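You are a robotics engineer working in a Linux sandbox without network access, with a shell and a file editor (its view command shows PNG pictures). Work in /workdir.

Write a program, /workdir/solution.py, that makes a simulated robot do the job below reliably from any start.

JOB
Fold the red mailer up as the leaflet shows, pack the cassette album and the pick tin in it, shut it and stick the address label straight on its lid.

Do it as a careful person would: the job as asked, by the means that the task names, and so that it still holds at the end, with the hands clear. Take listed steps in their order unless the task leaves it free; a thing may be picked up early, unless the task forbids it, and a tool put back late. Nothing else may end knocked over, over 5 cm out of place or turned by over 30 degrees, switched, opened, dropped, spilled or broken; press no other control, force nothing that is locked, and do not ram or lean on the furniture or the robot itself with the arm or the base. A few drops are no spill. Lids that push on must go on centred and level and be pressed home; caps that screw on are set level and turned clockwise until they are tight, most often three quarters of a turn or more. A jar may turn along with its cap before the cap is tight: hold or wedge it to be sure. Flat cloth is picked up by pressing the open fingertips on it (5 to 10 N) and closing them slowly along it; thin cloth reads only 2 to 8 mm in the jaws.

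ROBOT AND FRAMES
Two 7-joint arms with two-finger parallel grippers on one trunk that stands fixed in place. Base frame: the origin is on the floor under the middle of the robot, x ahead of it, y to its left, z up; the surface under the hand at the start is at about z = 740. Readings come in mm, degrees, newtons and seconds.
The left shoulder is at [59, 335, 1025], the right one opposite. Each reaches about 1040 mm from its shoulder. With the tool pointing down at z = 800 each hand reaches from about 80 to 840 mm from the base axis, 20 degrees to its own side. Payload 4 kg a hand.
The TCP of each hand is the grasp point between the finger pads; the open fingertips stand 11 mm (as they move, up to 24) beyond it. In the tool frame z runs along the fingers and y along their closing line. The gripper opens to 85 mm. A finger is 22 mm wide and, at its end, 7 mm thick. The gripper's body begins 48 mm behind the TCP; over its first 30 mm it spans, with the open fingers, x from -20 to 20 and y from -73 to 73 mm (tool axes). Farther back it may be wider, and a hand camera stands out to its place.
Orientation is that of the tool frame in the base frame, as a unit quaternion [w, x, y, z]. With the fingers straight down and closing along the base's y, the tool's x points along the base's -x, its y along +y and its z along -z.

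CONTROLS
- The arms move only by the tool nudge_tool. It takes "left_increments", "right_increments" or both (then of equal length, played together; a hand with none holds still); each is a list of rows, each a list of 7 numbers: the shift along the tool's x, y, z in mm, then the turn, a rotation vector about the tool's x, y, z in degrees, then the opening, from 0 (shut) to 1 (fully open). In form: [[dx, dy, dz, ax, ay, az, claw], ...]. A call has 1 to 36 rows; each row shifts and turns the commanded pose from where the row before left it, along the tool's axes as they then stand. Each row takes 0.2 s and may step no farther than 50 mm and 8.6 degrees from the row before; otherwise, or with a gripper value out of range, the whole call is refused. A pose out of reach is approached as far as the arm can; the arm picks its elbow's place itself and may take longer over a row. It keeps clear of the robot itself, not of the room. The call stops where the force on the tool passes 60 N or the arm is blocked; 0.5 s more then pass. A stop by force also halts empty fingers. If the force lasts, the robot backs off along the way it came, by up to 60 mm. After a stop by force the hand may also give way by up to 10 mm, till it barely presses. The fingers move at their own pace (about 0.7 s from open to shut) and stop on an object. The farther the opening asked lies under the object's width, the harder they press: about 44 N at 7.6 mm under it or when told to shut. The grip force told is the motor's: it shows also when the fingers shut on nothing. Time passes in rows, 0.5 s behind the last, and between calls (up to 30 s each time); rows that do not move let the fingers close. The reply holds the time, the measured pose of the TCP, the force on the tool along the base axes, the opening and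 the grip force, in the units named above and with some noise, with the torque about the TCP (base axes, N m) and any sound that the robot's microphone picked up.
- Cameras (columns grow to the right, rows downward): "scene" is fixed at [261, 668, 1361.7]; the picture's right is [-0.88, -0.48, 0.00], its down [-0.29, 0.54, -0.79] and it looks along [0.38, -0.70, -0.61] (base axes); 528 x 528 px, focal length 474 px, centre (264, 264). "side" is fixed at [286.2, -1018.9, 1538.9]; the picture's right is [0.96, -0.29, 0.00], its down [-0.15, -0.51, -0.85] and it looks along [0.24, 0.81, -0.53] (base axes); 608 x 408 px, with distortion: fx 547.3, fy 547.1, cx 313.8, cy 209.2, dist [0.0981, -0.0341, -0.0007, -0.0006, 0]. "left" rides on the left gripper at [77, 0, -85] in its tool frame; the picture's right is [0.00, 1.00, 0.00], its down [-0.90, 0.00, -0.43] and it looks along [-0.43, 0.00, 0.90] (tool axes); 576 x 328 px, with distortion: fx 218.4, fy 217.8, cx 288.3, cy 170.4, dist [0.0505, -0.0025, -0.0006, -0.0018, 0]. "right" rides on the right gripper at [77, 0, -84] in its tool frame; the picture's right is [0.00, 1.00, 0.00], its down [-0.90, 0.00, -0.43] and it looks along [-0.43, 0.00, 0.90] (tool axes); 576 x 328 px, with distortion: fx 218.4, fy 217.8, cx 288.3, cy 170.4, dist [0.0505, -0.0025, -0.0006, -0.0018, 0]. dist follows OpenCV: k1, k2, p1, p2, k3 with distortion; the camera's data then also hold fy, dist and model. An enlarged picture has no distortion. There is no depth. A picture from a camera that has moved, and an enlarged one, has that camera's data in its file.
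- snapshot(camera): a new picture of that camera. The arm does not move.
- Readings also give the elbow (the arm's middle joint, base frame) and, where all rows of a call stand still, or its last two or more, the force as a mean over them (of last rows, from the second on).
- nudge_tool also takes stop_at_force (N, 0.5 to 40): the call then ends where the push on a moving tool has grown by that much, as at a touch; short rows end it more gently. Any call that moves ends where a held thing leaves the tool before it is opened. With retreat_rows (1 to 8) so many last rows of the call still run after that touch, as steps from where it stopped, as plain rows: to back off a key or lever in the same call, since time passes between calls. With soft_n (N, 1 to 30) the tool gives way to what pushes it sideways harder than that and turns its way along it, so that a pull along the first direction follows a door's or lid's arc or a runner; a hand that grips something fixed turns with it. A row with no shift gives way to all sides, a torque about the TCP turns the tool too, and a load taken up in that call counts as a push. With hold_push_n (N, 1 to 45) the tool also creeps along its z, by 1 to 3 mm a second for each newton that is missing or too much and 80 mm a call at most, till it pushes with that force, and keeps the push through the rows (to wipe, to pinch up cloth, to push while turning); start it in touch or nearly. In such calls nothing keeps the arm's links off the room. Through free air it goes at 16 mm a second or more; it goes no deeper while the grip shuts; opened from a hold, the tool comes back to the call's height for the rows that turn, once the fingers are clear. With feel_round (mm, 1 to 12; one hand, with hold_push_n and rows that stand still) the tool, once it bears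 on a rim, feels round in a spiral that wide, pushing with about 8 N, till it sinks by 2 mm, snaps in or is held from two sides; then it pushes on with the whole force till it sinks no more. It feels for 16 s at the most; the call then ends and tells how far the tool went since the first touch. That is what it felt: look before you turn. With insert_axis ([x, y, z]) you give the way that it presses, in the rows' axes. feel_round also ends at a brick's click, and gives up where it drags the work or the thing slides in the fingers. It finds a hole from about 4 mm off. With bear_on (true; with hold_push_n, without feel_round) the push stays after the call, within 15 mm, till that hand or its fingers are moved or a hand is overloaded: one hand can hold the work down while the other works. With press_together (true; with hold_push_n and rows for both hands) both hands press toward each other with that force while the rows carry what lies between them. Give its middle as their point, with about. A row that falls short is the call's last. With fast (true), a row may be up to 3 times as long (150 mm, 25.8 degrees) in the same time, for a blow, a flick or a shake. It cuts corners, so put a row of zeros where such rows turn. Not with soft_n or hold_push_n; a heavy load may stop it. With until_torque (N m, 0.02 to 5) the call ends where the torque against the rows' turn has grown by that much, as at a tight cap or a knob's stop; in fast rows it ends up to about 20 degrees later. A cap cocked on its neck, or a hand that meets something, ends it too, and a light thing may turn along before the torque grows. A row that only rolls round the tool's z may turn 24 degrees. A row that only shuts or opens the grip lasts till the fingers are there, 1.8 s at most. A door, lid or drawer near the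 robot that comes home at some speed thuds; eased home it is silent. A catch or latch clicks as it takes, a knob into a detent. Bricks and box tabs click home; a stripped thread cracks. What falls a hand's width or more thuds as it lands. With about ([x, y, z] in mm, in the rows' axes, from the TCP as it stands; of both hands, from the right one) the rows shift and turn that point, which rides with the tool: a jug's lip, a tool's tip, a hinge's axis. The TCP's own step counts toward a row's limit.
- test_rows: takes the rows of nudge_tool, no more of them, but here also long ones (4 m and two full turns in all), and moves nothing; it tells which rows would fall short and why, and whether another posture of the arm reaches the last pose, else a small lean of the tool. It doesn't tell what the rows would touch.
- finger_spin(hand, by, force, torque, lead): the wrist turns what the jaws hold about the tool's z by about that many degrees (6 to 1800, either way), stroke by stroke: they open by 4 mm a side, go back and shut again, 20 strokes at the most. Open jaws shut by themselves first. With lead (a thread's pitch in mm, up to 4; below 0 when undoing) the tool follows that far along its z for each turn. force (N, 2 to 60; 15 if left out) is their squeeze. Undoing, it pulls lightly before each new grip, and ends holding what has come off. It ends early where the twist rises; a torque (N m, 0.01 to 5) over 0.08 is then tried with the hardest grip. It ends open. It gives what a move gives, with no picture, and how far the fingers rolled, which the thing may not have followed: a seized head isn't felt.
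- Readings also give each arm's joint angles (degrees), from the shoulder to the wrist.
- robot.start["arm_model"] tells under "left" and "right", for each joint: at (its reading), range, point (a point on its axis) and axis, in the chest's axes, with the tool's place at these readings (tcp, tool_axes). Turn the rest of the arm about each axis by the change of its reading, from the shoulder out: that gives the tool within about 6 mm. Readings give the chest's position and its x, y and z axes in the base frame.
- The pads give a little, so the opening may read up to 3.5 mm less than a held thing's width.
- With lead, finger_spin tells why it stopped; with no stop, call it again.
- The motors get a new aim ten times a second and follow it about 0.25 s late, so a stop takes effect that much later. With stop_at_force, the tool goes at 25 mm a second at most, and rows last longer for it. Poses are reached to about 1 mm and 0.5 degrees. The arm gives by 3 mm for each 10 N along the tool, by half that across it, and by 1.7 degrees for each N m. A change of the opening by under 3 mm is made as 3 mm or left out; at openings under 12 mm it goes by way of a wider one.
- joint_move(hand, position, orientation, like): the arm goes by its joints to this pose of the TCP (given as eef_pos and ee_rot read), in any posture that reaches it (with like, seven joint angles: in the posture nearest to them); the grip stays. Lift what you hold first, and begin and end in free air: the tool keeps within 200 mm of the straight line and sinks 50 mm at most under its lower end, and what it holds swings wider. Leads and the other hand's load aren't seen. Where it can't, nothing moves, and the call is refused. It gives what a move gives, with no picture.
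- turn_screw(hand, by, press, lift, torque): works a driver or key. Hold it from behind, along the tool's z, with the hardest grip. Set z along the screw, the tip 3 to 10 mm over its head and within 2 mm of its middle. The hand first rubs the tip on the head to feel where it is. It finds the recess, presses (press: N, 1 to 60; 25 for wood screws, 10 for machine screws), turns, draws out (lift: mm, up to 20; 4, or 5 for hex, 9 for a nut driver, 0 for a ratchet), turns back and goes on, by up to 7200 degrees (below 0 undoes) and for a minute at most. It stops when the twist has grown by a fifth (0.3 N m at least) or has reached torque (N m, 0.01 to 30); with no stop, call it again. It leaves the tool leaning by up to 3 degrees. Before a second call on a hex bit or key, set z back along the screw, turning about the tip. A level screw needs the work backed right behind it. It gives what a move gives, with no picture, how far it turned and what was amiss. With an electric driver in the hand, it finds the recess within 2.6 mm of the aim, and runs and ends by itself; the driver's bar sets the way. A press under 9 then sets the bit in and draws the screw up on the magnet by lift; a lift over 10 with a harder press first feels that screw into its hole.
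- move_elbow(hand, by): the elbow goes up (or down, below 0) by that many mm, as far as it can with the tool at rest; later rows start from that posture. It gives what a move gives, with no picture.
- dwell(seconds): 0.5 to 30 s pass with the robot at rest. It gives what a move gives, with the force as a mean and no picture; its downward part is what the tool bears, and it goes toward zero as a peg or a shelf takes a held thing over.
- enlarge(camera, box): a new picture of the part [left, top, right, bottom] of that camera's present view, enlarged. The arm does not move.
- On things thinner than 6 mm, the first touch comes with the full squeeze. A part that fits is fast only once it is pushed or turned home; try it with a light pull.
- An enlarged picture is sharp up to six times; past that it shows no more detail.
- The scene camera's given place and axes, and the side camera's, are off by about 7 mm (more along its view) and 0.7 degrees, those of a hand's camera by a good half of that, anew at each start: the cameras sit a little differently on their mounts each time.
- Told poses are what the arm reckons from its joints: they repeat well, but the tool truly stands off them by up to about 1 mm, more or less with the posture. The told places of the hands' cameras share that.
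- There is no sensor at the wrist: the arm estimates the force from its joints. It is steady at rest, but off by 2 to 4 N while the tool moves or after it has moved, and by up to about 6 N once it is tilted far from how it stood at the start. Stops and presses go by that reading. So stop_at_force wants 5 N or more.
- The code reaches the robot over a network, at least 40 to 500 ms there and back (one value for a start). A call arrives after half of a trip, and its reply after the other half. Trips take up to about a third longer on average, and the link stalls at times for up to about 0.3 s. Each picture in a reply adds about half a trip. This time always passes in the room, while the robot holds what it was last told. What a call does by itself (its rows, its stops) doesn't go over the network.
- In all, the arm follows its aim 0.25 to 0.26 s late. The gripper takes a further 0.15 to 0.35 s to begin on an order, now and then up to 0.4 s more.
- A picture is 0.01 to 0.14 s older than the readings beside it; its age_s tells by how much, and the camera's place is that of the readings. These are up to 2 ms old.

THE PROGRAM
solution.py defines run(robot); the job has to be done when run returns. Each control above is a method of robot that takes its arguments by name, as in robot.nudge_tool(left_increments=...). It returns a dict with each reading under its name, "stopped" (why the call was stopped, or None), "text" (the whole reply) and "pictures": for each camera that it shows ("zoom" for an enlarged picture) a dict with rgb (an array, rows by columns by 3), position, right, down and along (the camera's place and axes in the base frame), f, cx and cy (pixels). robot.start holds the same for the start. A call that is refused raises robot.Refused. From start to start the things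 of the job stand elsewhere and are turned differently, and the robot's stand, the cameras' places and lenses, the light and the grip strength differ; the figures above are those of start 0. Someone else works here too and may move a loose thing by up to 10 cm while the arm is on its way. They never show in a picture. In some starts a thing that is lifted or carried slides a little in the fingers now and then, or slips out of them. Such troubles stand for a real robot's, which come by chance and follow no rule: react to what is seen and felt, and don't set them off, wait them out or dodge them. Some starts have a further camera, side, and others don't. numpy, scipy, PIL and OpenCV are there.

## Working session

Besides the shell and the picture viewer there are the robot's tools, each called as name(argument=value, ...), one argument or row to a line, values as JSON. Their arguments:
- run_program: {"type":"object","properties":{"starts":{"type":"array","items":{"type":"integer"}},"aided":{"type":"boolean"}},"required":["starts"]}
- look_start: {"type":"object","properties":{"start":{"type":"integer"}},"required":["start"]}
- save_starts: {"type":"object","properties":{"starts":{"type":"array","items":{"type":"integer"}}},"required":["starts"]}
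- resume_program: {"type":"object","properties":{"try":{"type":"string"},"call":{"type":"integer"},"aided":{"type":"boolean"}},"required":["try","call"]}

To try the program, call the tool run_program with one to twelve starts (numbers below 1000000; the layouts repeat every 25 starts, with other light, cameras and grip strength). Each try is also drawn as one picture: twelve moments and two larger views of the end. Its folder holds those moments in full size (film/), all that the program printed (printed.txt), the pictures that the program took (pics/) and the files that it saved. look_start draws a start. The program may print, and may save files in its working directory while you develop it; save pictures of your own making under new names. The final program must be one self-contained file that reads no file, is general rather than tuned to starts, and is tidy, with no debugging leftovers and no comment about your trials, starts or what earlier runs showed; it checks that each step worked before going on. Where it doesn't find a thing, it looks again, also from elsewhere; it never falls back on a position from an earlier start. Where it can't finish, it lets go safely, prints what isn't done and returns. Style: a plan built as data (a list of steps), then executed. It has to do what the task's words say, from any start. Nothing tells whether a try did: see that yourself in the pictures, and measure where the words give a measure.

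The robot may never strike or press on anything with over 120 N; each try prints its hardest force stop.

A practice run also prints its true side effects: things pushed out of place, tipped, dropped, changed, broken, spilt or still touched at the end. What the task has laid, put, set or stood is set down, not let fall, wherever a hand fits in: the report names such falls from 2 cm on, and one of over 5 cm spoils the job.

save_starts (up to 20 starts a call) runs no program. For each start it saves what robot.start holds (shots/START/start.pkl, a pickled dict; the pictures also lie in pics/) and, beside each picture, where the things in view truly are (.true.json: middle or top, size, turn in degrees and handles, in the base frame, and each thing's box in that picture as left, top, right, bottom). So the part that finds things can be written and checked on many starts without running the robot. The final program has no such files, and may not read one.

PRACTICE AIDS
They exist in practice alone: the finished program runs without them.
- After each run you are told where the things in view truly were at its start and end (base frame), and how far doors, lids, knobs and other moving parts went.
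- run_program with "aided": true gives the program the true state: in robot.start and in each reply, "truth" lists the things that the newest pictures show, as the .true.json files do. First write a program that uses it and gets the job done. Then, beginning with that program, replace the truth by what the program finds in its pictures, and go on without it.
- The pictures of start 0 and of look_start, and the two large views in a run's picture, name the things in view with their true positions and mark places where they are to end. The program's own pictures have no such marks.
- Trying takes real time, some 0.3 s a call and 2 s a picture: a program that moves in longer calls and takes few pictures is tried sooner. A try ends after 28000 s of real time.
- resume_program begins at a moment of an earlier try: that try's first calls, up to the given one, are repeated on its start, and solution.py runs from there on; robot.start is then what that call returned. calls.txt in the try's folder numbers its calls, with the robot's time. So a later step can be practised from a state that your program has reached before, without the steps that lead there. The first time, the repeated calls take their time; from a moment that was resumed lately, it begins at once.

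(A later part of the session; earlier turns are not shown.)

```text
truly, at the end (base frame, mm): red mailer middle [558.0, -9.0, 741.0], turned -87.0 degrees; cassette album middle [549.0, -11.0, 751.0], turned -87.0 degrees; red mailer inside top [562.0, -9.0, 743.0], turned -87.0 degrees; pick tin middle [554.0, -21.0, 770.0], turned -87.0 degrees; address label middle [564.0, -8.0, 792.0], turned -87.0 degrees; label feeder middle [631.0, -324.0, 777.0], turned -116.0 degrees; red mailer right wall top middle [562.0, -94.0, 793.0], turned to 87.5 degrees (shut 90.0, open 0.0); red mailer left wall top middle [554.0, 76.0, 793.0], turned to 88.9 degrees (shut 90.0, open 0.0); red mailer right front ear middle [531.0, -96.0, 767.0], turned to 89.4 degrees (shut 90.0, open 0.0); red mailer right outer wall middle [562.0, -97.0, 767.0], turned to 89.4 degrees (shut 90.0, open 0.0); red mailer left front ear middle [522.0, 74.0, 767.0], turned to 89.4 degrees (shut 90.0, open 0.0); red mailer right inner wall middle [562.0, -90.0, 768.0], turned to 91.7 degrees (shut 90.0, open 0.0); red mailer right lid wing middle [568.0, -81.0, 772.0], turned to 103.3 degrees (shut 90.0, open 0.0); red mailer left outer wall middle [554.0, 79.0, 767.0], turned to 89.4 degrees (shut 90.0, open 0.0); red mailer left inner wall middle [554.0, 72.0, 768.0], turned to 90.3 degrees (shut 90.0, open 0.0); red mailer right back ear middle [595.0, -92.0, 768.0], turned to 89.5 degrees (shut 90.0, open 0.0)
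truly, parts that move: red mailer right front ear turns from 90 (shut) to 0 (open) degrees: -0 at the start, -32.9 to 154.5 on the way, 89.4 at the end; red mailer right outer wall turns from 90 (shut) to 0 (open) degrees: -0 at the start, -0 to 90.5 on the way, 89.4 at the end; red mailer right wall top turns from 90 (shut) to 0 (open) degrees: 0 at the start, 0 to 91.5 on the way, 87.5 at the end; red mailer front wall turns from 90 (shut) to 0 (open) degrees: 0 at the start, 0 to 147.8 on the way, 87.8 at the end; red mailer right inner wall turns from 90 (shut) to 0 (open) degrees: 0 at the start, 0 to 109 on the way, 91.7 at the end; red mailer right back ear turns from 90 (shut) to 0 (open) degrees: 0 at the start, 0 to 169.3 on the way, 89.5 at the end; red mailer left front ear turns from 90 (shut) to 0 (open) degrees: -0 at the start, -32.9 to 161.9 on the way, 89.4 at the end; red mailer left inner wall turns from 90 (shut) to 0 (open) degrees: 0 at the start, 0 to 109.3 on the way, 90.3 at the end

start 101: the program ran to its end; ended at 1141 s after 430 calls; force stops 0; side effects: none; picture: runs/091_start101/film.png
truly, at the start (base frame, mm): red mailer middle [635.0, 69.0, 741.0], turned -92.0 degrees; cassette album middle [701.0, 367.0, 774.0], turned -107.0 degrees; red mailer inside top [639.0, 69.0, 743.0], turned -92.0 degrees; pick tin middle [584.0, 322.0, 750.0], turned -82.0 degrees; address label middle [583.0, -343.0, 816.0], turned -68.0 degrees; label feeder middle [632.0, -323.0, 777.0], turned -68.0 degrees; red mailer right inner wall middle [628.0, -102.0, 741.0], turned to 0.0 degrees (shut 90.0, open 0.0); red mailer right front ear middle [552.0, -37.0, 741.0], turned to -0.0 degrees (shut 90.0, open 0.0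); red mailer right wall top middle [629.0, -74.0, 741.0], turned to 0.0 degrees (shut 90.0, open 0.0); red mailer right outer wall middle [630.0, -45.0, 741.0], turned to -0.0 degrees (shut 90.0, open 0.0); red mailer left front ear middle [561.0, 180.0, 741.0], turned to -0.0 degrees (shut 90.0, open 0.0); red mailer left inner wall middle [641.0, 240.0, 741.0], turned to 0.0 degrees (shut 90.0, open 0.0); red mailer left wall top middle [640.0, 211.0, 741.0], turned to 0.0 degrees (shut 90.0, open 0.0); red mailer left outer wall middle [639.0, 183.0, 741.0], turned to -0.0 degrees (shut 90.0, open 0.0); red mailer right back ear middle [709.0, -43.0, 741.0], turned to 0.0 degrees (shut 90.0, open 0.0); red mailer front wall middle [556.0, 72.0, 741.0], turned to 0.0 degrees (shut 90.0, open 0.0)
truly, at the end (base frame, mm): red mailer middle [559.0, -13.0, 741.0], turned -89.0 degrees; cassette album middle [549.0, -14.0, 751.0], turned -89.0 degrees; red mailer inside top [563.0, -13.0, 743.0], turned -89.0 degrees; pick tin middle [554.0, -24.0, 770.0], turned -89.0 degrees; address label middle [567.0, -14.0, 792.0], turned -89.0 degrees; label feeder middle [632.0, -323.0, 777.0], turned -68.0 degrees; red mailer right wall top middle [560.0, -98.0, 793.0], turned to 88.7 degrees (shut 90.0, open 0.0); red mailer right front ear middle [528.0, -98.0, 767.0], turned to 89.4 degrees (shut 90.0, open 0.0); red mailer left wall top middle [558.0, 73.0, 793.0], turned to 88.9 degrees (shut 90.0, open 0.0); red mailer right outer wall middle [560.0, -101.0, 767.0], turned to 89.4 degrees (shut 90.0, open 0.0); red mailer right inner wall middle [560.0, -94.0, 768.0], turned to 90.5 degrees (shut 90.0, open 0.0); red mailer right lid wing middle [566.0, -85.0, 772.0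], turned to 103.3 degrees (shut 90.0, open 0.0); red mailer left front ear middle [526.0, 72.0, 767.0], turned to 89.4 degrees (shut 90.0, open 0.0); red mailer right back ear middle [593.0, -97.0, 768.0], turned to 89.4 degrees (shut 90.0, open 0.0); red mailer left outer wall middle [558.0, 76.0, 767.0], turned to 89.4 degrees (shut 90.0, open 0.0); red mailer left inner wall middle [558.0, 69.0, 768.0], turned to 90.3 degrees (shut 90.0, open 0.0)
truly, parts that move: red mailer right inner wall turns from 90 (shut) to 0 (open) degrees: 0 at the start, 0 to 109.6 on the way, 90.5 at the end; red mailer right front ear turns from 90 (shut) to 0 (open) degrees: -0 at the start, -27.9 to 156.6 on the way, 89.4 at the end; red mailer right wall top turns from 90 (shut) to 0 (open) degrees: 0 at the start, 0 to 93.2 on the way, 88.7 at the end; red mailer right outer wall turns from 90 (shut) to 0 (open) degrees: -0 at the start, -0 to 90.5 on the way, 89.4 at the end; red mailer left front ear turns from 90 (shut) to 0 (open) degrees: -0 at the start, -27.9 to 161.8 on the way, 89.4 at the end; red mailer left inner wall turns from 90 (shut) to 0 (open) degrees: 0 at the start, 0 to 108.8 on the way, 90.3 at the end; red mailer left wall top turns from 90 (shut) to 0 (open) degrees: 0 at the start, 0 to 92.6 on the way, 88.9 at the end; red mailer left outer wall turns from 90 (shut) to 0 (open) degrees: -0 at the start, -0 to 90.5 on the way, 89.4 at the end

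start 102: the program ran to its end; ended at 1198 s after 401 calls; force stops 0; side effects: none; picture: runs/091_start102/film.png
truly, at the start (base frame, mm): red mailer middle [594.0, 13.0, 741.0], turned -89.0 degrees; cassette album middle [828.0, 301.0, 774.0], turned -86.0 degrees; red mailer inside top [598.0, 13.0, 743.0], turned -89.0 degrees; pick tin middle [553.0, 328.0, 750.0], turned -86.0 degrees; address label middle [756.0, -212.0, 816.0], turned -101.0 degrees; red mailer right front ear middle [518.0, -98.0, 741.0], turned to -0.0 degrees (shut 90.0, open 0.0); red mailer right inner wall middle [598.0, -159.0, 741.0], turned to 0.0 degrees (shut 90.0, open 0.0); red mailer right wall top middle [597.0, -130.0, 741.0], turned to 0.0 degrees (shut 90.0, open 0.0); red mailer right outer wall middle [597.0, -101.0, 741.0], turned to -0.0 degrees (shut 90.0, open 0.0); red mailer right back ear middle [675.0, -94.0, 741.0], turned to 0.0 degrees (shut 90.0, open 0.0); red mailer front wall middle [515.0, 11.0, 741.0], turned to 0.0 degrees (shut 90.0, open 0.0); red mailer back wall middle [674.0, 14.0, 741.0], turned to -0.0 degrees (shut 90.0, open 0.0); red mailer left inner wall middle [590.0, 184.0, 741.0], turned to 0.0 degrees (shut 90.0, open 0.0); red mailer right lid wing middle [755.0, -79.0, 741.0], turned to 0.0 degrees (shut 90.0, open 0.0); red mailer left front ear middle [514.0, 119.0, 741.0], turned to -0.0 degrees (shut 90.0, open 0.0); red mailer left wall top middle [591.0, 155.0, 741.0], turned to 0.0 degrees (shut 90.0, open 0.0)
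truly, at the end (base frame, mm): red mailer middle [563.0, -5.0, 741.0], turned -86.0 degrees; cassette album middle [557.0, -7.0, 751.0], turned -85.0 degrees; red mailer inside top [567.0, -5.0, 743.0], turned -86.0 degrees; pick tin middle [561.0, -18.0, 770.0], turned -85.0 degrees; address label middle [756.0, -212.0, 816.0], turned -101.0 degrees; red mailer left wall top middle [557.0, 80.0, 793.0], turned to 89.3 degrees (shut 90.0, open 0.0); label feeder middle [809.0, -222.0, 777.0], turned -101.0 degrees; red mailer left front ear middle [525.0, 77.0, 767.0], turned to 89.4 degrees (shut 90.0, open 0.0); red mailer left lid wing middle [563.0, 68.0, 775.0], turned to 103.4 degrees (shut 90.0, open 0.0); red mailer left outer wall middle [557.0, 83.0, 767.0], turned to 89.4 degrees (shut 90.0, open 0.0); red mailer left inner wall middle [557.0, 76.0, 768.0], turned to 89.9 degrees (shut 90.0, open 0.0); red mailer left back ear middle [590.0, 82.0, 768.0], turned to 89.4 degrees (shut 90.0, open 0.0); red mailer lid middle [570.0, -5.0, 793.0], turned to 95.4 degrees (shut 90.0, open 0.0); red mailer tuck flap middle [515.0, -9.0, 771.0], turned to 82.7 degrees (shut 90.0, open 0.0); red mailer front wall middle [508.0, -10.0, 767.0], turned to 86.7 degrees (shut 90.0, open 0.0); red mailer right wall top middle [570.0, -90.0, 793.0], turned to 88.6 degrees (shut 90.0, open 0.0)
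truly, parts that move: red mailer right front ear turns from 90 (shut) to 0 (open) degrees: -0 at the start, -27.9 to 152.6 on the way, 89.4 at the end; red mailer right inner wall turns from 90 (shut) to 0 (open) degrees: 0 at the start, 0 to 109 on the way, 90.6 at the end; red mailer right wall top turns from 90 (shut) to 0 (open) degrees: 0 at the start, 0 to 93.5 on the way, 88.6 at the end; red mailer right outer wall turns from 90 (shut) to 0 (open) degrees: -0 at the start, -0 to 90.5 on the way, 89.4 at the end; red mailer right back ear turns from 90 (shut) to 0 (open) degrees: 0 at the start, 0 to 170.5 on the way, 89.4 at the end; red mailer front wall turns from 90 (shut) to 0 (open) degrees: 0 at the start, 0 to 146.5 on the way, 86.7 at the end; red mailer back wall turns from 90 (shut) to 0 (open) degrees: -0 at the start, -2.4 to 110.7 on the way, 84 at the end; red mailer left inner wall turns from 90 (shut) to 0 (open) degrees: 0 at the start, 0 to 109.2 on the way, 89.9 at the end
Stopped: the label has been moved.  Not done: peel the label off; make room for the hand with the label; line the label up over the lid; stick the label on the lid; smooth the label down; take the hands away

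start 103: the program ran to its end; ended at 1022 s after 423 calls; force stops 0; side effects: none; picture: runs/091_start103/film.png
truly, at the start (base frame, mm): red mailer middle [609.0, 116.0, 741.0], turned -94.0 degrees; cassette album middle [772.0, 279.0, 774.0], turned -93.0 degrees; red mailer inside top [613.0, 116.0, 743.0], turned -94.0 degrees; pick tin middle [660.0, 362.0, 750.0], turned -70.0 degrees; address label middle [655.0, -332.0, 816.0], turned -78.0 degrees; red mailer left inner wall middle [621.0, 287.0, 742.0], turned to 0.0 degrees (shut 90.0, open 0.0); red mailer left front ear middle [539.0, 230.0, 742.0], turned to -0.0 degrees (shut 90.0, open 0.0); red mailer left wall top middle [619.0, 259.0, 742.0], turned to 0.0 degrees (shut 90.0, open 0.0); red mailer left outer wall middle [617.0, 230.0, 742.0], turned to 0.0 degrees (shut 90.0, open 0.0); red mailer left back ear middle [695.0, 219.0, 741.0], turned to 0.0 degrees (shut 90.0, open 0.0); red mailer right front ear middle [524.0, 13.0, 741.0], turned to 0.0 degrees (shut 90.0, open 0.0); red mailer front wall middle [530.0, 122.0, 741.0], turned to -0.0 degrees (shut 90.0, open 0.0); red mailer right inner wall middle [598.0, -55.0, 742.0], turned to 0.0 degrees (shut 90.0, open 0.0); red mailer right wall top middle [600.0, -26.0, 742.0], turned to 0.0 degrees (shut 90.0, open 0.0); red mailer right outer wall middle [602.0, 2.0, 741.0], turned to 0.0 degrees (shut 90.0, open 0.0); red mailer back wall middle [689.0, 111.0, 741.0], turned to -0.0 degrees (shut 90.0, open 0.0)
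truly, at the end (base frame, mm): red mailer middle [608.0, -24.0, 741.0], turned -88.0 degrees; cassette album middle [599.0, -27.0, 751.0], turned -88.0 degrees; red mailer inside top [612.0, -24.0, 743.0], turned -88.0 degrees; pick tin middle [604.0, -37.0, 770.0], turned -88.0 degrees; address label middle [614.0, -23.0, 792.0], turned -88.0 degrees; red mailer right wall top middle [610.0, -109.0, 793.0], turned to 87.9 degrees (shut 90.0, open 0.0); red mailer right front ear middle [578.0, -110.0, 767.0], turned to 89.4 degrees (shut 90.0, open 0.0); red mailer right outer wall middle [611.0, -113.0, 767.0], turned to 89.4 degrees (shut 90.0, open 0.0); label feeder middle [707.0, -321.0, 777.0], turned -78.0 degrees; red mailer right inner wall middle [610.0, -106.0, 768.0], turned to 91.3 degrees (shut 90.0, open 0.0); red mailer right lid wing middle [617.0, -97.0, 772.0], turned to 103.3 degrees (shut 90.0, open 0.0); red mailer left wall top middle [605.0, 61.0, 793.0], turned to 87.9 degrees (shut 90.0, open 0.0); red mailer left front ear middle [573.0, 60.0, 767.0], turned to 89.4 degrees (shut 90.0, open 0.0); red mailer right back ear middle [644.0, -108.0, 768.0], turned to 89.4 degrees (shut 90.0, open 0.0); red mailer left outer wall middle [604.0, 64.0, 767.0], turned to 89.4 degrees (shut 90.0, open 0.0); red mailer left inner wall middle [605.0, 57.0, 768.0], turned to 91.3 degrees (shut 90.0, open 0.0)
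truly, parts that move: red mailer left inner wall turns from 90 (shut) to 0 (open) degrees: 0 at the start, 0 to 109.5 on the way, 91.3 at the end; red mailer left front ear turns from 90 (shut) to 0 (open) degrees: -0 at the start, -25.9 to 162 on the way, 89.4 at the end; red mailer left wall top turns from 90 (shut) to 0 (open) degrees: 0 at the start, 0 to 91.9 on the way, 87.9 at the end; red mailer left outer wall turns from 90 (shut) to 0 (open) degrees: 0 at the start, 0 to 90.5 on the way, 89.4 at the end; red mailer left back ear turns from 90 (shut) to 0 (open) degrees: 0 at the start, -0.2 to 160 on the way, 89.4 at the end; red mailer right front ear turns from 90 (shut) to 0 (open) degrees: 0 at the start, -25.9 to 155 on the way, 89.4 at the end; red mailer front wall turns from 90 (shut) to 0 (open) degrees: -0 at the start, -0 to 145.4 on the way, 86.6 at the end; red mailer right inner wall turns from 90 (shut) to 0 (open) degrees: 0 at the start, 0 to 109.3 on the way, 91.3 at the end

start 104: the program ran to its end; ended at 1033 s after 428 calls; force stops 0; side effects: none; picture: runs/091_start104/film.png
truly, at the start (base frame, mm): red mailer middle [626.0, 10.0, 741.0], turned -79.0 degrees; cassette album middle [750.0, 225.0, 774.0], turned -54.0 degrees; red mailer inside top [630.0, 11.0, 743.0], turned -79.0 degrees; pick tin middle [609.0, 302.0, 750.0], turned -83.0 degrees; address label middle [727.0, -304.0, 816.0], turned -95.0 degrees; red mailer left inner wall middle [594.0, 178.0, 741.0], turned to 0.0 degrees (shut 90.0, open 0.0); red mailer left wall top middle [599.0, 150.0, 741.0], turned to 0.0 degrees (shut 90.0, open 0.0); red mailer left front ear middle [529.0, 101.0, 741.0], turned to -0.0 degrees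 (shut 90.0, open 0.0); red mailer left outer wall middle [605.0, 122.0, 741.0], turned to -0.0 degrees (shut 90.0, open 0.0); red mailer right front ear middle [570.0, -111.0, 741.0], turned to -0.0 degrees (shut 90.0, open 0.0); red mailer left back ear middle [683.0, 131.0, 741.0], turned to 0.0 degrees (shut 90.0, open 0.0); red mailer right inner wall middle [659.0, -158.0, 741.0], turned to 0.0 degrees (shut 90.0, open 0.0); red mailer right wall top middle [653.0, -130.0, 741.0], turned to 0.0 degrees (shut 90.0, open 0.0); red mailer right outer wall middle [648.0, -102.0, 741.0], turned to -0.0 degrees (shut 90.0, open 0.0); red mailer front wall middle [549.0, -5.0, 741.0], turned to 0.0 degrees (shut 90.0, open 0.0); red mailer left lid wing middle [764.0, 133.0, 741.0], turned to 0.0 degrees (shut 90.0, open 0.0)
truly, at the end (base frame, mm): red mailer middle [566.0, -7.0, 741.0], turned -86.0 degrees; cassette album middle [559.0, -10.0, 751.0], turned -86.0 degrees; pick tin middle [564.0, -20.0, 770.0], turned -86.0 degrees; address label middle [570.0, -8.0, 792.0], turned -86.0 degrees; red mailer right wall top middle [571.0, -92.0, 793.0], turned to 89.4 degrees (shut 90.0, open 0.0); red mailer left wall top middle [560.0, 78.0, 793.0], turned to 89.6 degrees (shut 90.0, open 0.0); red mailer left front ear middle [529.0, 76.0, 767.0], turned to 89.4 degrees (shut 90.0, open 0.0); red mailer right outer wall middle [572.0, -96.0, 767.0], turned to 89.4 degrees (shut 90.0, open 0.0); red mailer right inner wall middle [571.0, -88.0, 768.0], turned to 89.8 degrees (shut 90.0, open 0.0); red mailer left outer wall middle [560.0, 81.0, 767.0], turned to 89.4 degrees (shut 90.0, open 0.0); red mailer right lid wing middle [577.0, -79.0, 772.0], turned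 to 103.3 degrees (shut 90.0, open 0.0); red mailer left inner wall middle [560.0, 74.0, 768.0], turned to 89.6 degrees (shut 90.0, open 0.0); red mailer left lid wing middle [567.0, 66.0, 772.0], turned to 103.3 degrees (shut 90.0, open 0.0); red mailer right back ear middle [604.0, -90.0, 768.0], turned to 89.4 degrees (shut 90.0, open 0.0); red mailer left back ear middle [593.0, 80.0, 768.0], turned to 89.4 degrees (shut 90.0, open 0.0); red mailer front wall middle [511.0, -11.0, 767.0], turned to 87.7 degrees (shut 90.0, open 0.0)
truly, parts that move: red mailer left inner wall turns from 90 (shut) to 0 (open) degrees: 0 at the start, 0 to 109.4 on the way, 89.6 at the end; red mailer left wall top turns from 90 (shut) to 0 (open) degrees: 0 at the start, 0 to 92.1 on the way, 89.6 at the end; red mailer left front ear turns from 90 (shut) to 0 (open) degrees: -0 at the start, -29.5 to 161 on the way, 89.4 at the end; red mailer left outer wall turns from 90 (shut) to 0 (open) degrees: -0 at the start, -0 to 90.6 on the way, 89.4 at the end; red mailer right front ear turns from 90 (shut) to 0 (open) degrees: -0 at the start, -29.5 to 156.1 on the way, 89.4 at the end; red mailer left back ear turns from 90 (shut) to 0 (open) degrees: 0 at the start, -0.3 to 162.9 on the way, 89.4 at the end; red mailer right inner wall turns from 90 (shut) to 0 (open) degrees: 0 at the start, 0 to 109 on the way, 89.8 at the end; red mailer right wall top turns from 90 (shut) to 0 (open) degrees: 0 at the start, 0 to 94 on the way, 89.4 at the end

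start 106: the program ran to its end; ended at 1033 s after 409 calls; force stops 0; side effects: none; picture: runs/091_start106/film.png
truly, at the start (base frame, mm): red mailer middle [622.0, 0.0, 741.0], turned -103.0 degrees; cassette album middle [755.0, 170.0, 774.0], turned -77.0 degrees; red mailer inside top [626.0, -1.0, 743.0], turned -103.0 degrees; pick tin middle [731.0, 318.0, 750.0], turned -82.0 degrees; address label middle [770.0, -359.0, 816.0], turned -112.0 degrees; red mailer left front ear middle [570.0, 122.0, 741.0], turned to -0.0 degrees (shut 90.0, open 0.0); red mailer right inner wall middle [585.0, -167.0, 741.0], turned to 0.0 degrees (shut 90.0, open 0.0); red mailer right wall top middle [591.0, -140.0, 741.0], turned to 0.0 degrees (shut 90.0, open 0.0); red mailer right front ear middle [522.0, -89.0, 741.0], turned to -0.0 degrees (shut 90.0, open 0.0); red mailer right outer wall middle [597.0, -112.0, 741.0], turned to -0.0 degrees (shut 90.0, open 0.0); red mailer left inner wall middle [660.0, 167.0, 741.0], turned to 0.0 degrees (shut 90.0, open 0.0); red mailer left wall top middle [654.0, 139.0, 741.0], turned to 0.0 degrees (shut 90.0, open 0.0); red mailer left outer wall middle [647.0, 111.0, 741.0], turned to -0.0 degrees (shut 90.0, open 0.0); red mailer front wall middle [545.0, 17.0, 741.0], turned to -0.0 degrees (shut 90.0, open 0.0); red mailer right back ear middle [675.0, -123.0, 741.0], turned to 0.0 degrees (shut 90.0, open 0.0); red mailer left back ear middle [722.0, 88.0, 741.0], turned to 0.0 degrees (shut 90.0, open 0.0)
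truly, at the end (base frame, mm): red mailer middle [607.0, -85.0, 741.0], turned -89.0 degrees; cassette album middle [598.0, -87.0, 751.0], turned -89.0 degrees; red mailer inside top [611.0, -85.0, 743.0], turned -89.0 degrees; pick tin middle [604.0, -96.0, 770.0], turned -88.0 degrees; address label middle [614.0, -84.0, 792.0], turned -89.0 degrees; red mailer right wall top middle [609.0, -171.0, 793.0], turned to 87.8 degrees (shut 90.0, open 0.0); red mailer right front ear middle [578.0, -171.0, 767.0], turned to 89.4 degrees (shut 90.0, open 0.0); red mailer right outer wall middle [609.0, -174.0, 767.0], turned to 89.4 degrees (shut 90.0, open 0.0); red mailer right inner wall middle [609.0, -167.0, 768.0], turned to 91.4 degrees (shut 90.0, open 0.0); red mailer right lid wing middle [615.0, -158.0, 772.0], turned to 103.3 degrees (shut 90.0, open 0.0); red mailer right back ear middle [642.0, -170.0, 768.0], turned to 89.4 degrees (shut 90.0, open 0.0); red mailer front wall middle [552.0, -87.0, 767.0], turned to 86.9 degrees (shut 90.0, open 0.0); red mailer tuck flap middle [559.0, -87.0, 766.0], turned to 80.4 degrees (shut 90.0, open 0.0); red mailer lid middle [614.0, -85.0, 790.0], turned to 98.0 degrees (shut 90.0, open 0.0); red mailer back wall middle [664.0, -84.0, 767.0], turned to 84.4 degrees (shut 90.0, open 0.0); red mailer left wall top middle [605.0, 0.0, 793.0], turned to 88.4 degrees (shut 90.0, open 0.0)
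truly, parts that move: red mailer left front ear turns from 90 (shut) to 0 (open) degrees: -0 at the start, -27.9 to 161.7 on the way, 89.4 at the end; red mailer right inner wall turns from 90 (shut) to 0 (open) degrees: 0 at the start, 0 to 109.5 on the way, 91.4 at the end; red mailer right wall top turns from 90 (shut) to 0 (open) degrees: 0 at the start, 0 to 94.1 on the way, 87.8 at the end; red mailer right front ear turns from 90 (shut) to 0 (open) degrees: -0 at the start, -27.9 to 155.4 on the way, 89.4 at the end; red mailer right outer wall turns from 90 (shut) to 0 (open) degrees: -0 at the start, -0 to 90.5 on the way, 89.4 at the end; red mailer left inner wall turns from 90 (shut) to 0 (open) degrees: 0 at the start, 0 to 109.2 on the way, 90.8 at the end; red mailer left wall top turns from 90 (shut) to 0 (open) degrees: 0 at the start, 0 to 91.5 on the way, 88.4 at the end; red mailer left outer wall turns from 90 (shut) to 0 (open) degrees: -0 at the start, -0 to 90.5 on the way, 89.4 at the end

start 107: the program ran to its end; ended at 1134 s after 421 calls; force stops 0; side effects: none; picture: runs/091_start107/film.png
truly, at the start (base frame, mm): red mailer middle [593.0, 71.0, 741.0], turned -92.0 degrees; cassette album middle [747.0, 345.0, 774.0], turned -52.0 degrees; red mailer inside top [597.0, 71.0, 743.0], turned -92.0 degrees; pick tin middle [593.0, 347.0, 750.0], turned -89.0 degrees; address label middle [722.0, -218.0, 816.0], turned -103.0 degrees; red mailer right front ear middle [512.0, -35.0, 741.0], turned to -0.0 degrees (shut 90.0, open 0.0); red mailer right inner wall middle [588.0, -100.0, 741.0], turned to 0.0 degrees (shut 90.0, open 0.0); red mailer right wall top middle [589.0, -72.0, 741.0], turned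 to 0.0 degrees (shut 90.0, open 0.0); red mailer right outer wall middle [590.0, -43.0, 741.0], turned to -0.0 degrees (shut 90.0, open 0.0); red mailer left front ear middle [518.0, 181.0, 741.0], turned to -0.0 degrees (shut 90.0, open 0.0); red mailer front wall middle [514.0, 73.0, 741.0], turned to 0.0 degrees (shut 90.0, open 0.0); red mailer left inner wall middle [598.0, 242.0, 741.0], turned to 0.0 degrees (shut 90.0, open 0.0); red mailer left wall top middle [597.0, 214.0, 741.0], turned to 0.0 degrees (shut 90.0, open 0.0); red mailer left outer wall middle [596.0, 185.0, 741.0], turned to -0.0 degrees (shut 90.0, open 0.0); red mailer right back ear middle [668.0, -40.0, 741.0], turned to 0.0 degrees (shut 90.0, open 0.0); red mailer left back ear middle [674.0, 177.0, 741.0], turned to 0.0 degrees (shut 90.0, open 0.0)
truly, at the end (base frame, mm): red mailer middle [560.0, -10.0, 741.0], turned -87.0 degrees; cassette album middle [549.0, -13.0, 751.0], turned -86.0 degrees; red mailer inside top [564.0, -10.0, 743.0], turned -87.0 degrees; pick tin middle [556.0, -23.0, 770.0], turned -86.0 degrees; address label middle [565.0, -10.0, 792.0], turned -87.0 degrees; red mailer right wall top middle [565.0, -95.0, 793.0], turned to 88.1 degrees (shut 90.0, open 0.0); red mailer right front ear middle [532.0, -97.0, 768.0], turned to 89.4 degrees (shut 90.0, open 0.0); red mailer left wall top middle [555.0, 75.0, 793.0], turned to 88.1 degrees (shut 90.0, open 0.0); red mailer right outer wall middle [565.0, -99.0, 767.0], turned to 89.4 degrees (shut 90.0, open 0.0); red mailer left front ear middle [522.0, 73.0, 768.0], turned to 89.4 degrees (shut 90.0, open 0.0); red mailer right inner wall middle [565.0, -91.0, 768.0], turned to 91.1 degrees (shut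 90.0, open 0.0); red mailer right lid wing middle [570.0, -82.0, 772.0], turned to 103.3 degrees (shut 90.0, open 0.0); red mailer left outer wall middle [555.0, 78.0, 767.0], turned to 89.4 degrees (shut 90.0, open 0.0); red mailer left inner wall middle [555.0, 71.0, 768.0], turned to 91.1 degrees (shut 90.0, open 0.0); red mailer right back ear middle [598.0, -93.0, 768.0], turned to 89.4 degrees (shut 90.0, open 0.0); red mailer left lid wing middle [562.0, 63.0, 772.0], turned to 103.3 degrees (shut 90.0, open 0.0)
truly, parts that move: red mailer right front ear turns from 90 (shut) to 0 (open) degrees: -0 at the start, -26.9 to 155.1 on the way, 89.4 at the end; red mailer right inner wall turns from 90 (shut) to 0 (open) degrees: 0 at the start, 0 to 109.3 on the way, 91.1 at the end; red mailer right wall top turns from 90 (shut) to 0 (open) degrees: 0 at the start, 0 to 92.2 on the way, 88.1 at the end; red mailer right outer wall turns from 90 (shut) to 0 (open) degrees: -0 at the start, -0 to 90.5 on the way, 89.4 at the end; red mailer left front ear turns from 90 (shut) to 0 (open) degrees: -0 at the start, -26.9 to 159.9 on the way, 89.4 at the end; red mailer front wall turns from 90 (shut) to 0 (open) degrees: 0 at the start, 0 to 145.8 on the way, 84.7 at the end; red mailer left inner wall turns from 90 (shut) to 0 (open) degrees: 0 at the start, 0 to 109.3 on the way, 91.1 at the end; red mailer left wall top turns from 90 (shut) to 0 (open) degrees: 0 at the start, 0 to 92.3 on the way, 88.1 at the end

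start 108: the program ran to its end; ended at 1102 s after 425 calls; force stops 0; side effects: none; picture: runs/091_start108/film.png
truly, at the start (base frame, mm): red mailer middle [601.0, 23.0, 741.0], turned -89.0 degrees; cassette album middle [824.0, 297.0, 774.0], turned -81.0 degrees; red mailer inside top [605.0, 23.0, 743.0], turned -89.0 degrees; pick tin middle [722.0, 261.0, 750.0], turned -66.0 degrees; address label middle [732.0, -233.0, 816.0], turned -115.0 degrees; red mailer right front ear middle [525.0, -87.0, 741.0], turned to -0.0 degrees (shut 90.0, open 0.0); red mailer right inner wall middle [604.0, -148.0, 741.0], turned to 0.0 degrees (shut 90.0, open 0.0); red mailer left front ear middle [522.0, 130.0, 741.0], turned to -0.0 degrees (shut 90.0, open 0.0); red mailer left inner wall middle [599.0, 194.0, 741.0], turned to 0.0 degrees (shut 90.0, open 0.0); red mailer right wall top middle [603.0, -120.0, 741.0], turned to 0.0 degrees (shut 90.0, open 0.0); red mailer left wall top middle [599.0, 166.0, 741.0], turned to 0.0 degrees (shut 90.0, open 0.0); red mailer right outer wall middle [603.0, -91.0, 741.0], turned to -0.0 degrees (shut 90.0, open 0.0); red mailer left outer wall middle [600.0, 137.0, 741.0], turned to -0.0 degrees (shut 90.0, open 0.0); red mailer right back ear middle [681.0, -85.0, 741.0], turned to 0.0 degrees (shut 90.0, open 0.0); red mailer front wall middle [522.0, 22.0, 741.0], turned to 0.0 degrees (shut 90.0, open 0.0); red mailer left back ear middle [678.0, 132.0, 741.0], turned to 0.0 degrees (shut 90.0, open 0.0)
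truly, at the end (base frame, mm): red mailer middle [562.0, -12.0, 741.0], turned -87.0 degrees; cassette album middle [555.0, -14.0, 751.0], turned -86.0 degrees; red mailer inside top [566.0, -12.0, 743.0], turned -87.0 degrees; pick tin middle [560.0, -24.0, 770.0], turned -86.0 degrees; address label middle [566.0, -12.0, 792.0], turned -88.0 degrees; red mailer right wall top middle [566.0, -98.0, 793.0], turned to 88.5 degrees (shut 90.0, open 0.0); red mailer right front ear middle [534.0, -99.0, 767.0], turned to 89.4 degrees (shut 90.0, open 0.0); red mailer left wall top middle [557.0, 73.0, 793.0], turned to 88.3 degrees (shut 90.0, open 0.0); red mailer right outer wall middle [566.0, -101.0, 767.0], turned to 89.4 degrees (shut 90.0, open 0.0); red mailer right inner wall middle [566.0, -94.0, 768.0], turned to 90.7 degrees (shut 90.0, open 0.0); red mailer left front ear middle [526.0, 71.0, 767.0], turned to 89.4 degrees (shut 90.0, open 0.0); red mailer right lid wing middle [572.0, -85.0, 772.0], turned to 103.3 degrees (shut 90.0, open 0.0); red mailer left outer wall middle [557.0, 76.0, 767.0], turned to 89.4 degrees (shut 90.0, open 0.0); red mailer right back ear middle [599.0, -96.0, 768.0], turned to 89.4 degrees (shut 90.0, open 0.0); red mailer left inner wall middle [558.0, 69.0, 768.0], turned to 90.9 degrees (shut 90.0, open 0.0); red mailer left lid wing middle [565.0, 61.0, 772.0], turned to 103.3 degrees (shut 90.0, open 0.0)
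truly, parts that move: red mailer right front ear turns from 90 (shut) to 0 (open) degrees: -0 at the start, -27.9 to 157.5 on the way, 89.4 at the end; red mailer right inner wall turns from 90 (shut) to 0 (open) degrees: 0 at the start, 0 to 109.4 on the way, 90.7 at the end; red mailer left front ear turns from 90 (shut) to 0 (open) degrees: -0 at the start, -27.9 to 161.2 on the way, 89.4 at the end; red mailer left inner wall turns from 90 (shut) to 0 (open) degrees: 0 at the start, 0 to 109.7 on the way, 90.9 at the end; red mailer right wall top turns from 90 (shut) to 0 (open) degrees: 0 at the start, 0 to 94.1 on the way, 88.5 at the end; red mailer left wall top turns from 90 (shut) to 0 (open) degrees: 0 at the start, 0 to 92.2 on the way, 88.3 at the end; red mailer right outer wall turns from 90 (shut) to 0 (open) degrees: -0 at the start, -0 to 90.5 on the way, 89.4 at the end; red mailer left outer wall turns from 90 (shut) to 0 (open) degrees: -0 at the start, -0 to 90.5 on the way, 89.4 at the end

start 109: the program ran to its end; ended at 1203 s after 427 calls; force stops 0; side effects: none; picture: runs/091_start109/film.png
truly, at the start (base frame, mm): red mailer middle [621.0, 8.0, 741.0], turned -89.0 degrees; cassette album middle [807.0, 332.0, 774.0], turned -58.0 degrees; red mailer inside top [625.0, 8.0, 743.0], turned -89.0 degrees; pick tin middle [569.0, 314.0, 750.0], turned -96.0 degrees; address label middle [720.0, -249.0, 816.0], turned -104.0 degrees; red mailer right front ear middle [546.0, -103.0, 741.0], turned to -0.0 degrees (shut 90.0, open 0.0); red mailer left front ear middle [541.0, 114.0, 741.0], turned to -0.0 degrees (shut 90.0, open 0.0); red mailer left inner wall middle [617.0, 179.0, 741.0], turned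 to 0.0 degrees (shut 90.0, open 0.0); red mailer left wall top middle [618.0, 150.0, 741.0], turned to 0.0 degrees (shut 90.0, open 0.0); red mailer left outer wall middle [619.0, 122.0, 741.0], turned to -0.0 degrees (shut 90.0, open 0.0); red mailer front wall middle [542.0, 6.0, 741.0], turned to 0.0 degrees (shut 90.0, open 0.0); red mailer right wall top middle [625.0, -135.0, 741.0], turned to 0.0 degrees (shut 90.0, open 0.0); red mailer right inner wall middle [626.0, -164.0, 741.0], turned to 0.0 degrees (shut 90.0, open 0.0); red mailer right outer wall middle [624.0, -106.0, 741.0], turned to -0.0 degrees (shut 90.0, open 0.0); red mailer left back ear middle [697.0, 118.0, 741.0], turned to 0.0 degrees (shut 90.0, open 0.0); red mailer right back ear middle [702.0, -99.0, 741.0], turned to 0.0 degrees (shut 90.0, open 0.0)
truly, at the end (base frame, mm): red mailer middle [564.0, -6.0, 741.0], turned -85.0 degrees; cassette album middle [556.0, -8.0, 751.0], turned -86.0 degrees; red mailer inside top [567.0, -6.0, 743.0], turned -85.0 degrees; pick tin middle [561.0, -18.0, 770.0], turned -86.0 degrees; address label middle [569.0, -6.0, 792.0], turned -85.0 degrees; red mailer right wall top middle [570.0, -91.0, 793.0], turned to 88.1 degrees (shut 90.0, open 0.0); red mailer left wall top middle [557.0, 79.0, 793.0], turned to 88.1 degrees (shut 90.0, open 0.0); red mailer right front ear middle [539.0, -94.0, 767.0], turned to 89.4 degrees (shut 90.0, open 0.0); red mailer left front ear middle [525.0, 76.0, 767.0], turned to 89.4 degrees (shut 90.0, open 0.0); red mailer right outer wall middle [571.0, -95.0, 767.0], turned to 89.4 degrees (shut 90.0, open 0.0); red mailer left outer wall middle [556.0, 82.0, 767.0], turned to 89.4 degrees (shut 90.0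, open 0.0); red mailer right inner wall middle [570.0, -87.0, 768.0], turned to 91.0 degrees (shut 90.0, open 0.0); red mailer left inner wall middle [557.0, 75.0, 768.0], turned to 91.1 degrees (shut 90.0, open 0.0); red mailer right lid wing middle [576.0, -78.0, 772.0], turned to 103.3 degrees (shut 90.0, open 0.0); red mailer left lid wing middle [564.0, 67.0, 772.0], turned to 103.3 degrees (shut 90.0, open 0.0); red mailer left back ear middle [590.0, 81.0, 768.0], turned to 89.4 degrees (shut 90.0, open 0.0)
truly, parts that move: red mailer right front ear turns from 90 (shut) to 0 (open) degrees: -0 at the start, -27.9 to 158.5 on the way, 89.4 at the end; red mailer left front ear turns from 90 (shut) to 0 (open) degrees: -0 at the start, -27.9 to 159.3 on the way, 89.4 at the end; red mailer left inner wall turns from 90 (shut) to 0 (open) degrees: 0 at the start, 0 to 109.2 on the way, 91.1 at the end; red mailer left wall top turns from 90 (shut) to 0 (open) degrees: 0 at the start, 0 to 91.9 on the way, 88.1 at the end; red mailer left outer wall turns from 90 (shut) to 0 (open) degrees: -0 at the start, -0 to 90.5 on the way, 89.4 at the end; red mailer front wall turns from 90 (shut) to 0 (open) degrees: 0 at the start, 0 to 146.7 on the way, 87.2 at the end; red mailer right wall top turns from 90 (shut) to 0 (open) degrees: 0 at the start, 0 to 92 on the way, 88.1 at the end; red mailer right inner wall turns from 90 (shut) to 0 (open) degrees: 0 at the start, 0 to 108.2 on the way, 91 at the end

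start 110: the program ran to its end; ended at 1066 s after 434 calls; force stops 0; side effects: none; picture: runs/091_start110/film.png
truly, at the start (base frame, mm): red mailer middle [604.0, 15.0, 741.0], turned -90.0 degrees; cassette album middle [835.0, 283.0, 774.0], turned -95.0 degrees; red mailer inside top [608.0, 15.0, 743.0], turned -90.0 degrees; pick tin middle [761.0, 259.0, 750.0], turned -67.0 degrees; address label middle [787.0, -325.0, 816.0], turned -90.0 degrees; red mailer right front ear middle [526.0, -93.0, 741.0], turned to -0.0 degrees (shut 90.0, open 0.0); red mailer right inner wall middle [604.0, -156.0, 741.0], turned to 0.0 degrees (shut 90.0, open 0.0); red mailer right wall top middle [604.0, -128.0, 741.0], turned to 0.0 degrees (shut 90.0, open 0.0); red mailer right outer wall middle [604.0, -99.0, 741.0], turned to -0.0 degrees (shut 90.0, open 0.0); red mailer left front ear middle [526.0, 123.0, 741.0], turned to -0.0 degrees (shut 90.0, open 0.0); red mailer left inner wall middle [604.0, 186.0, 741.0], turned to 0.0 degrees (shut 90.0, open 0.0); red mailer left wall top middle [604.0, 158.0, 741.0], turned to 0.0 degrees (shut 90.0, open 0.0); red mailer front wall middle [525.0, 15.0, 741.0], turned to 0.0 degrees (shut 90.0, open 0.0); red mailer right back ear middle [683.0, -93.0, 741.0], turned to 0.0 degrees (shut 90.0, open 0.0); red mailer left outer wall middle [604.0, 129.0, 741.0], turned to -0.0 degrees (shut 90.0, open 0.0); red mailer back wall middle [684.0, 15.0, 741.0], turned to -0.0 degrees (shut 90.0, open 0.0)
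truly, at the end (base frame, mm): red mailer middle [559.0, -9.0, 741.0], turned -89.0 degrees; cassette album middle [549.0, -11.0, 751.0], turned -88.0 degrees; red mailer inside top [563.0, -9.0, 743.0], turned -89.0 degrees; pick tin middle [554.0, -20.0, 770.0], turned -88.0 degrees; address label middle [565.0, -9.0, 792.0], turned -89.0 degrees; red mailer right wall top middle [560.0, -94.0, 793.0], turned to 88.5 degrees (shut 90.0, open 0.0); red mailer left wall top middle [557.0, 76.0, 793.0], turned to 88.9 degrees (shut 90.0, open 0.0); red mailer right front ear middle [528.0, -95.0, 767.0], turned to 89.4 degrees (shut 90.0, open 0.0); red mailer right outer wall middle [560.0, -98.0, 767.0], turned to 89.4 degrees (shut 90.0, open 0.0); red mailer left front ear middle [525.0, 75.0, 767.0], turned to 89.4 degrees (shut 90.0, open 0.0); red mailer right inner wall middle [560.0, -90.0, 768.0], turned to 90.7 degrees (shut 90.0, open 0.0); red mailer right lid wing middle [566.0, -82.0, 772.0], turned to 103.3 degrees (shut 90.0, open 0.0); red mailer left outer wall middle [557.0, 80.0, 767.0], turned to 89.4 degrees (shut 90.0, open 0.0); red mailer left inner wall middle [557.0, 72.0, 768.0], turned to 90.3 degrees (shut 90.0, open 0.0); red mailer right back ear middle [593.0, -94.0, 768.0], turned to 89.4 degrees (shut 90.0, open 0.0); red mailer left lid wing middle [564.0, 64.0, 772.0], turned to 103.3 degrees (shut 90.0, open 0.0)
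truly, parts that move: red mailer right front ear turns from 90 (shut) to 0 (open) degrees: -0 at the start, -25.4 to 156.7 on the way, 89.4 at the end; red mailer right inner wall turns from 90 (shut) to 0 (open) degrees: 0 at the start, 0 to 108.9 on the way, 90.7 at the end; red mailer right wall top turns from 90 (shut) to 0 (open) degrees: 0 at the start, 0 to 93.6 on the way, 88.5 at the end; red mailer right outer wall turns from 90 (shut) to 0 (open) degrees: -0 at the start, -0 to 90.5 on the way, 89.4 at the end; red mailer left front ear turns from 90 (shut) to 0 (open) degrees: -0 at the start, -25.4 to 162.2 on the way, 89.4 at the end; red mailer left inner wall turns from 90 (shut) to 0 (open) degrees: 0 at the start, 0 to 108.9 on the way, 90.3 at the end; red mailer left wall top turns from 90 (shut) to 0 (open) degrees: 0 at the start, 0 to 92.2 on the way, 88.9 at the end; red mailer front wall turns from 90 (shut) to 0 (open) degrees: 0 at the start, 0 to 145.2 on the way, 86.5 at the end
```

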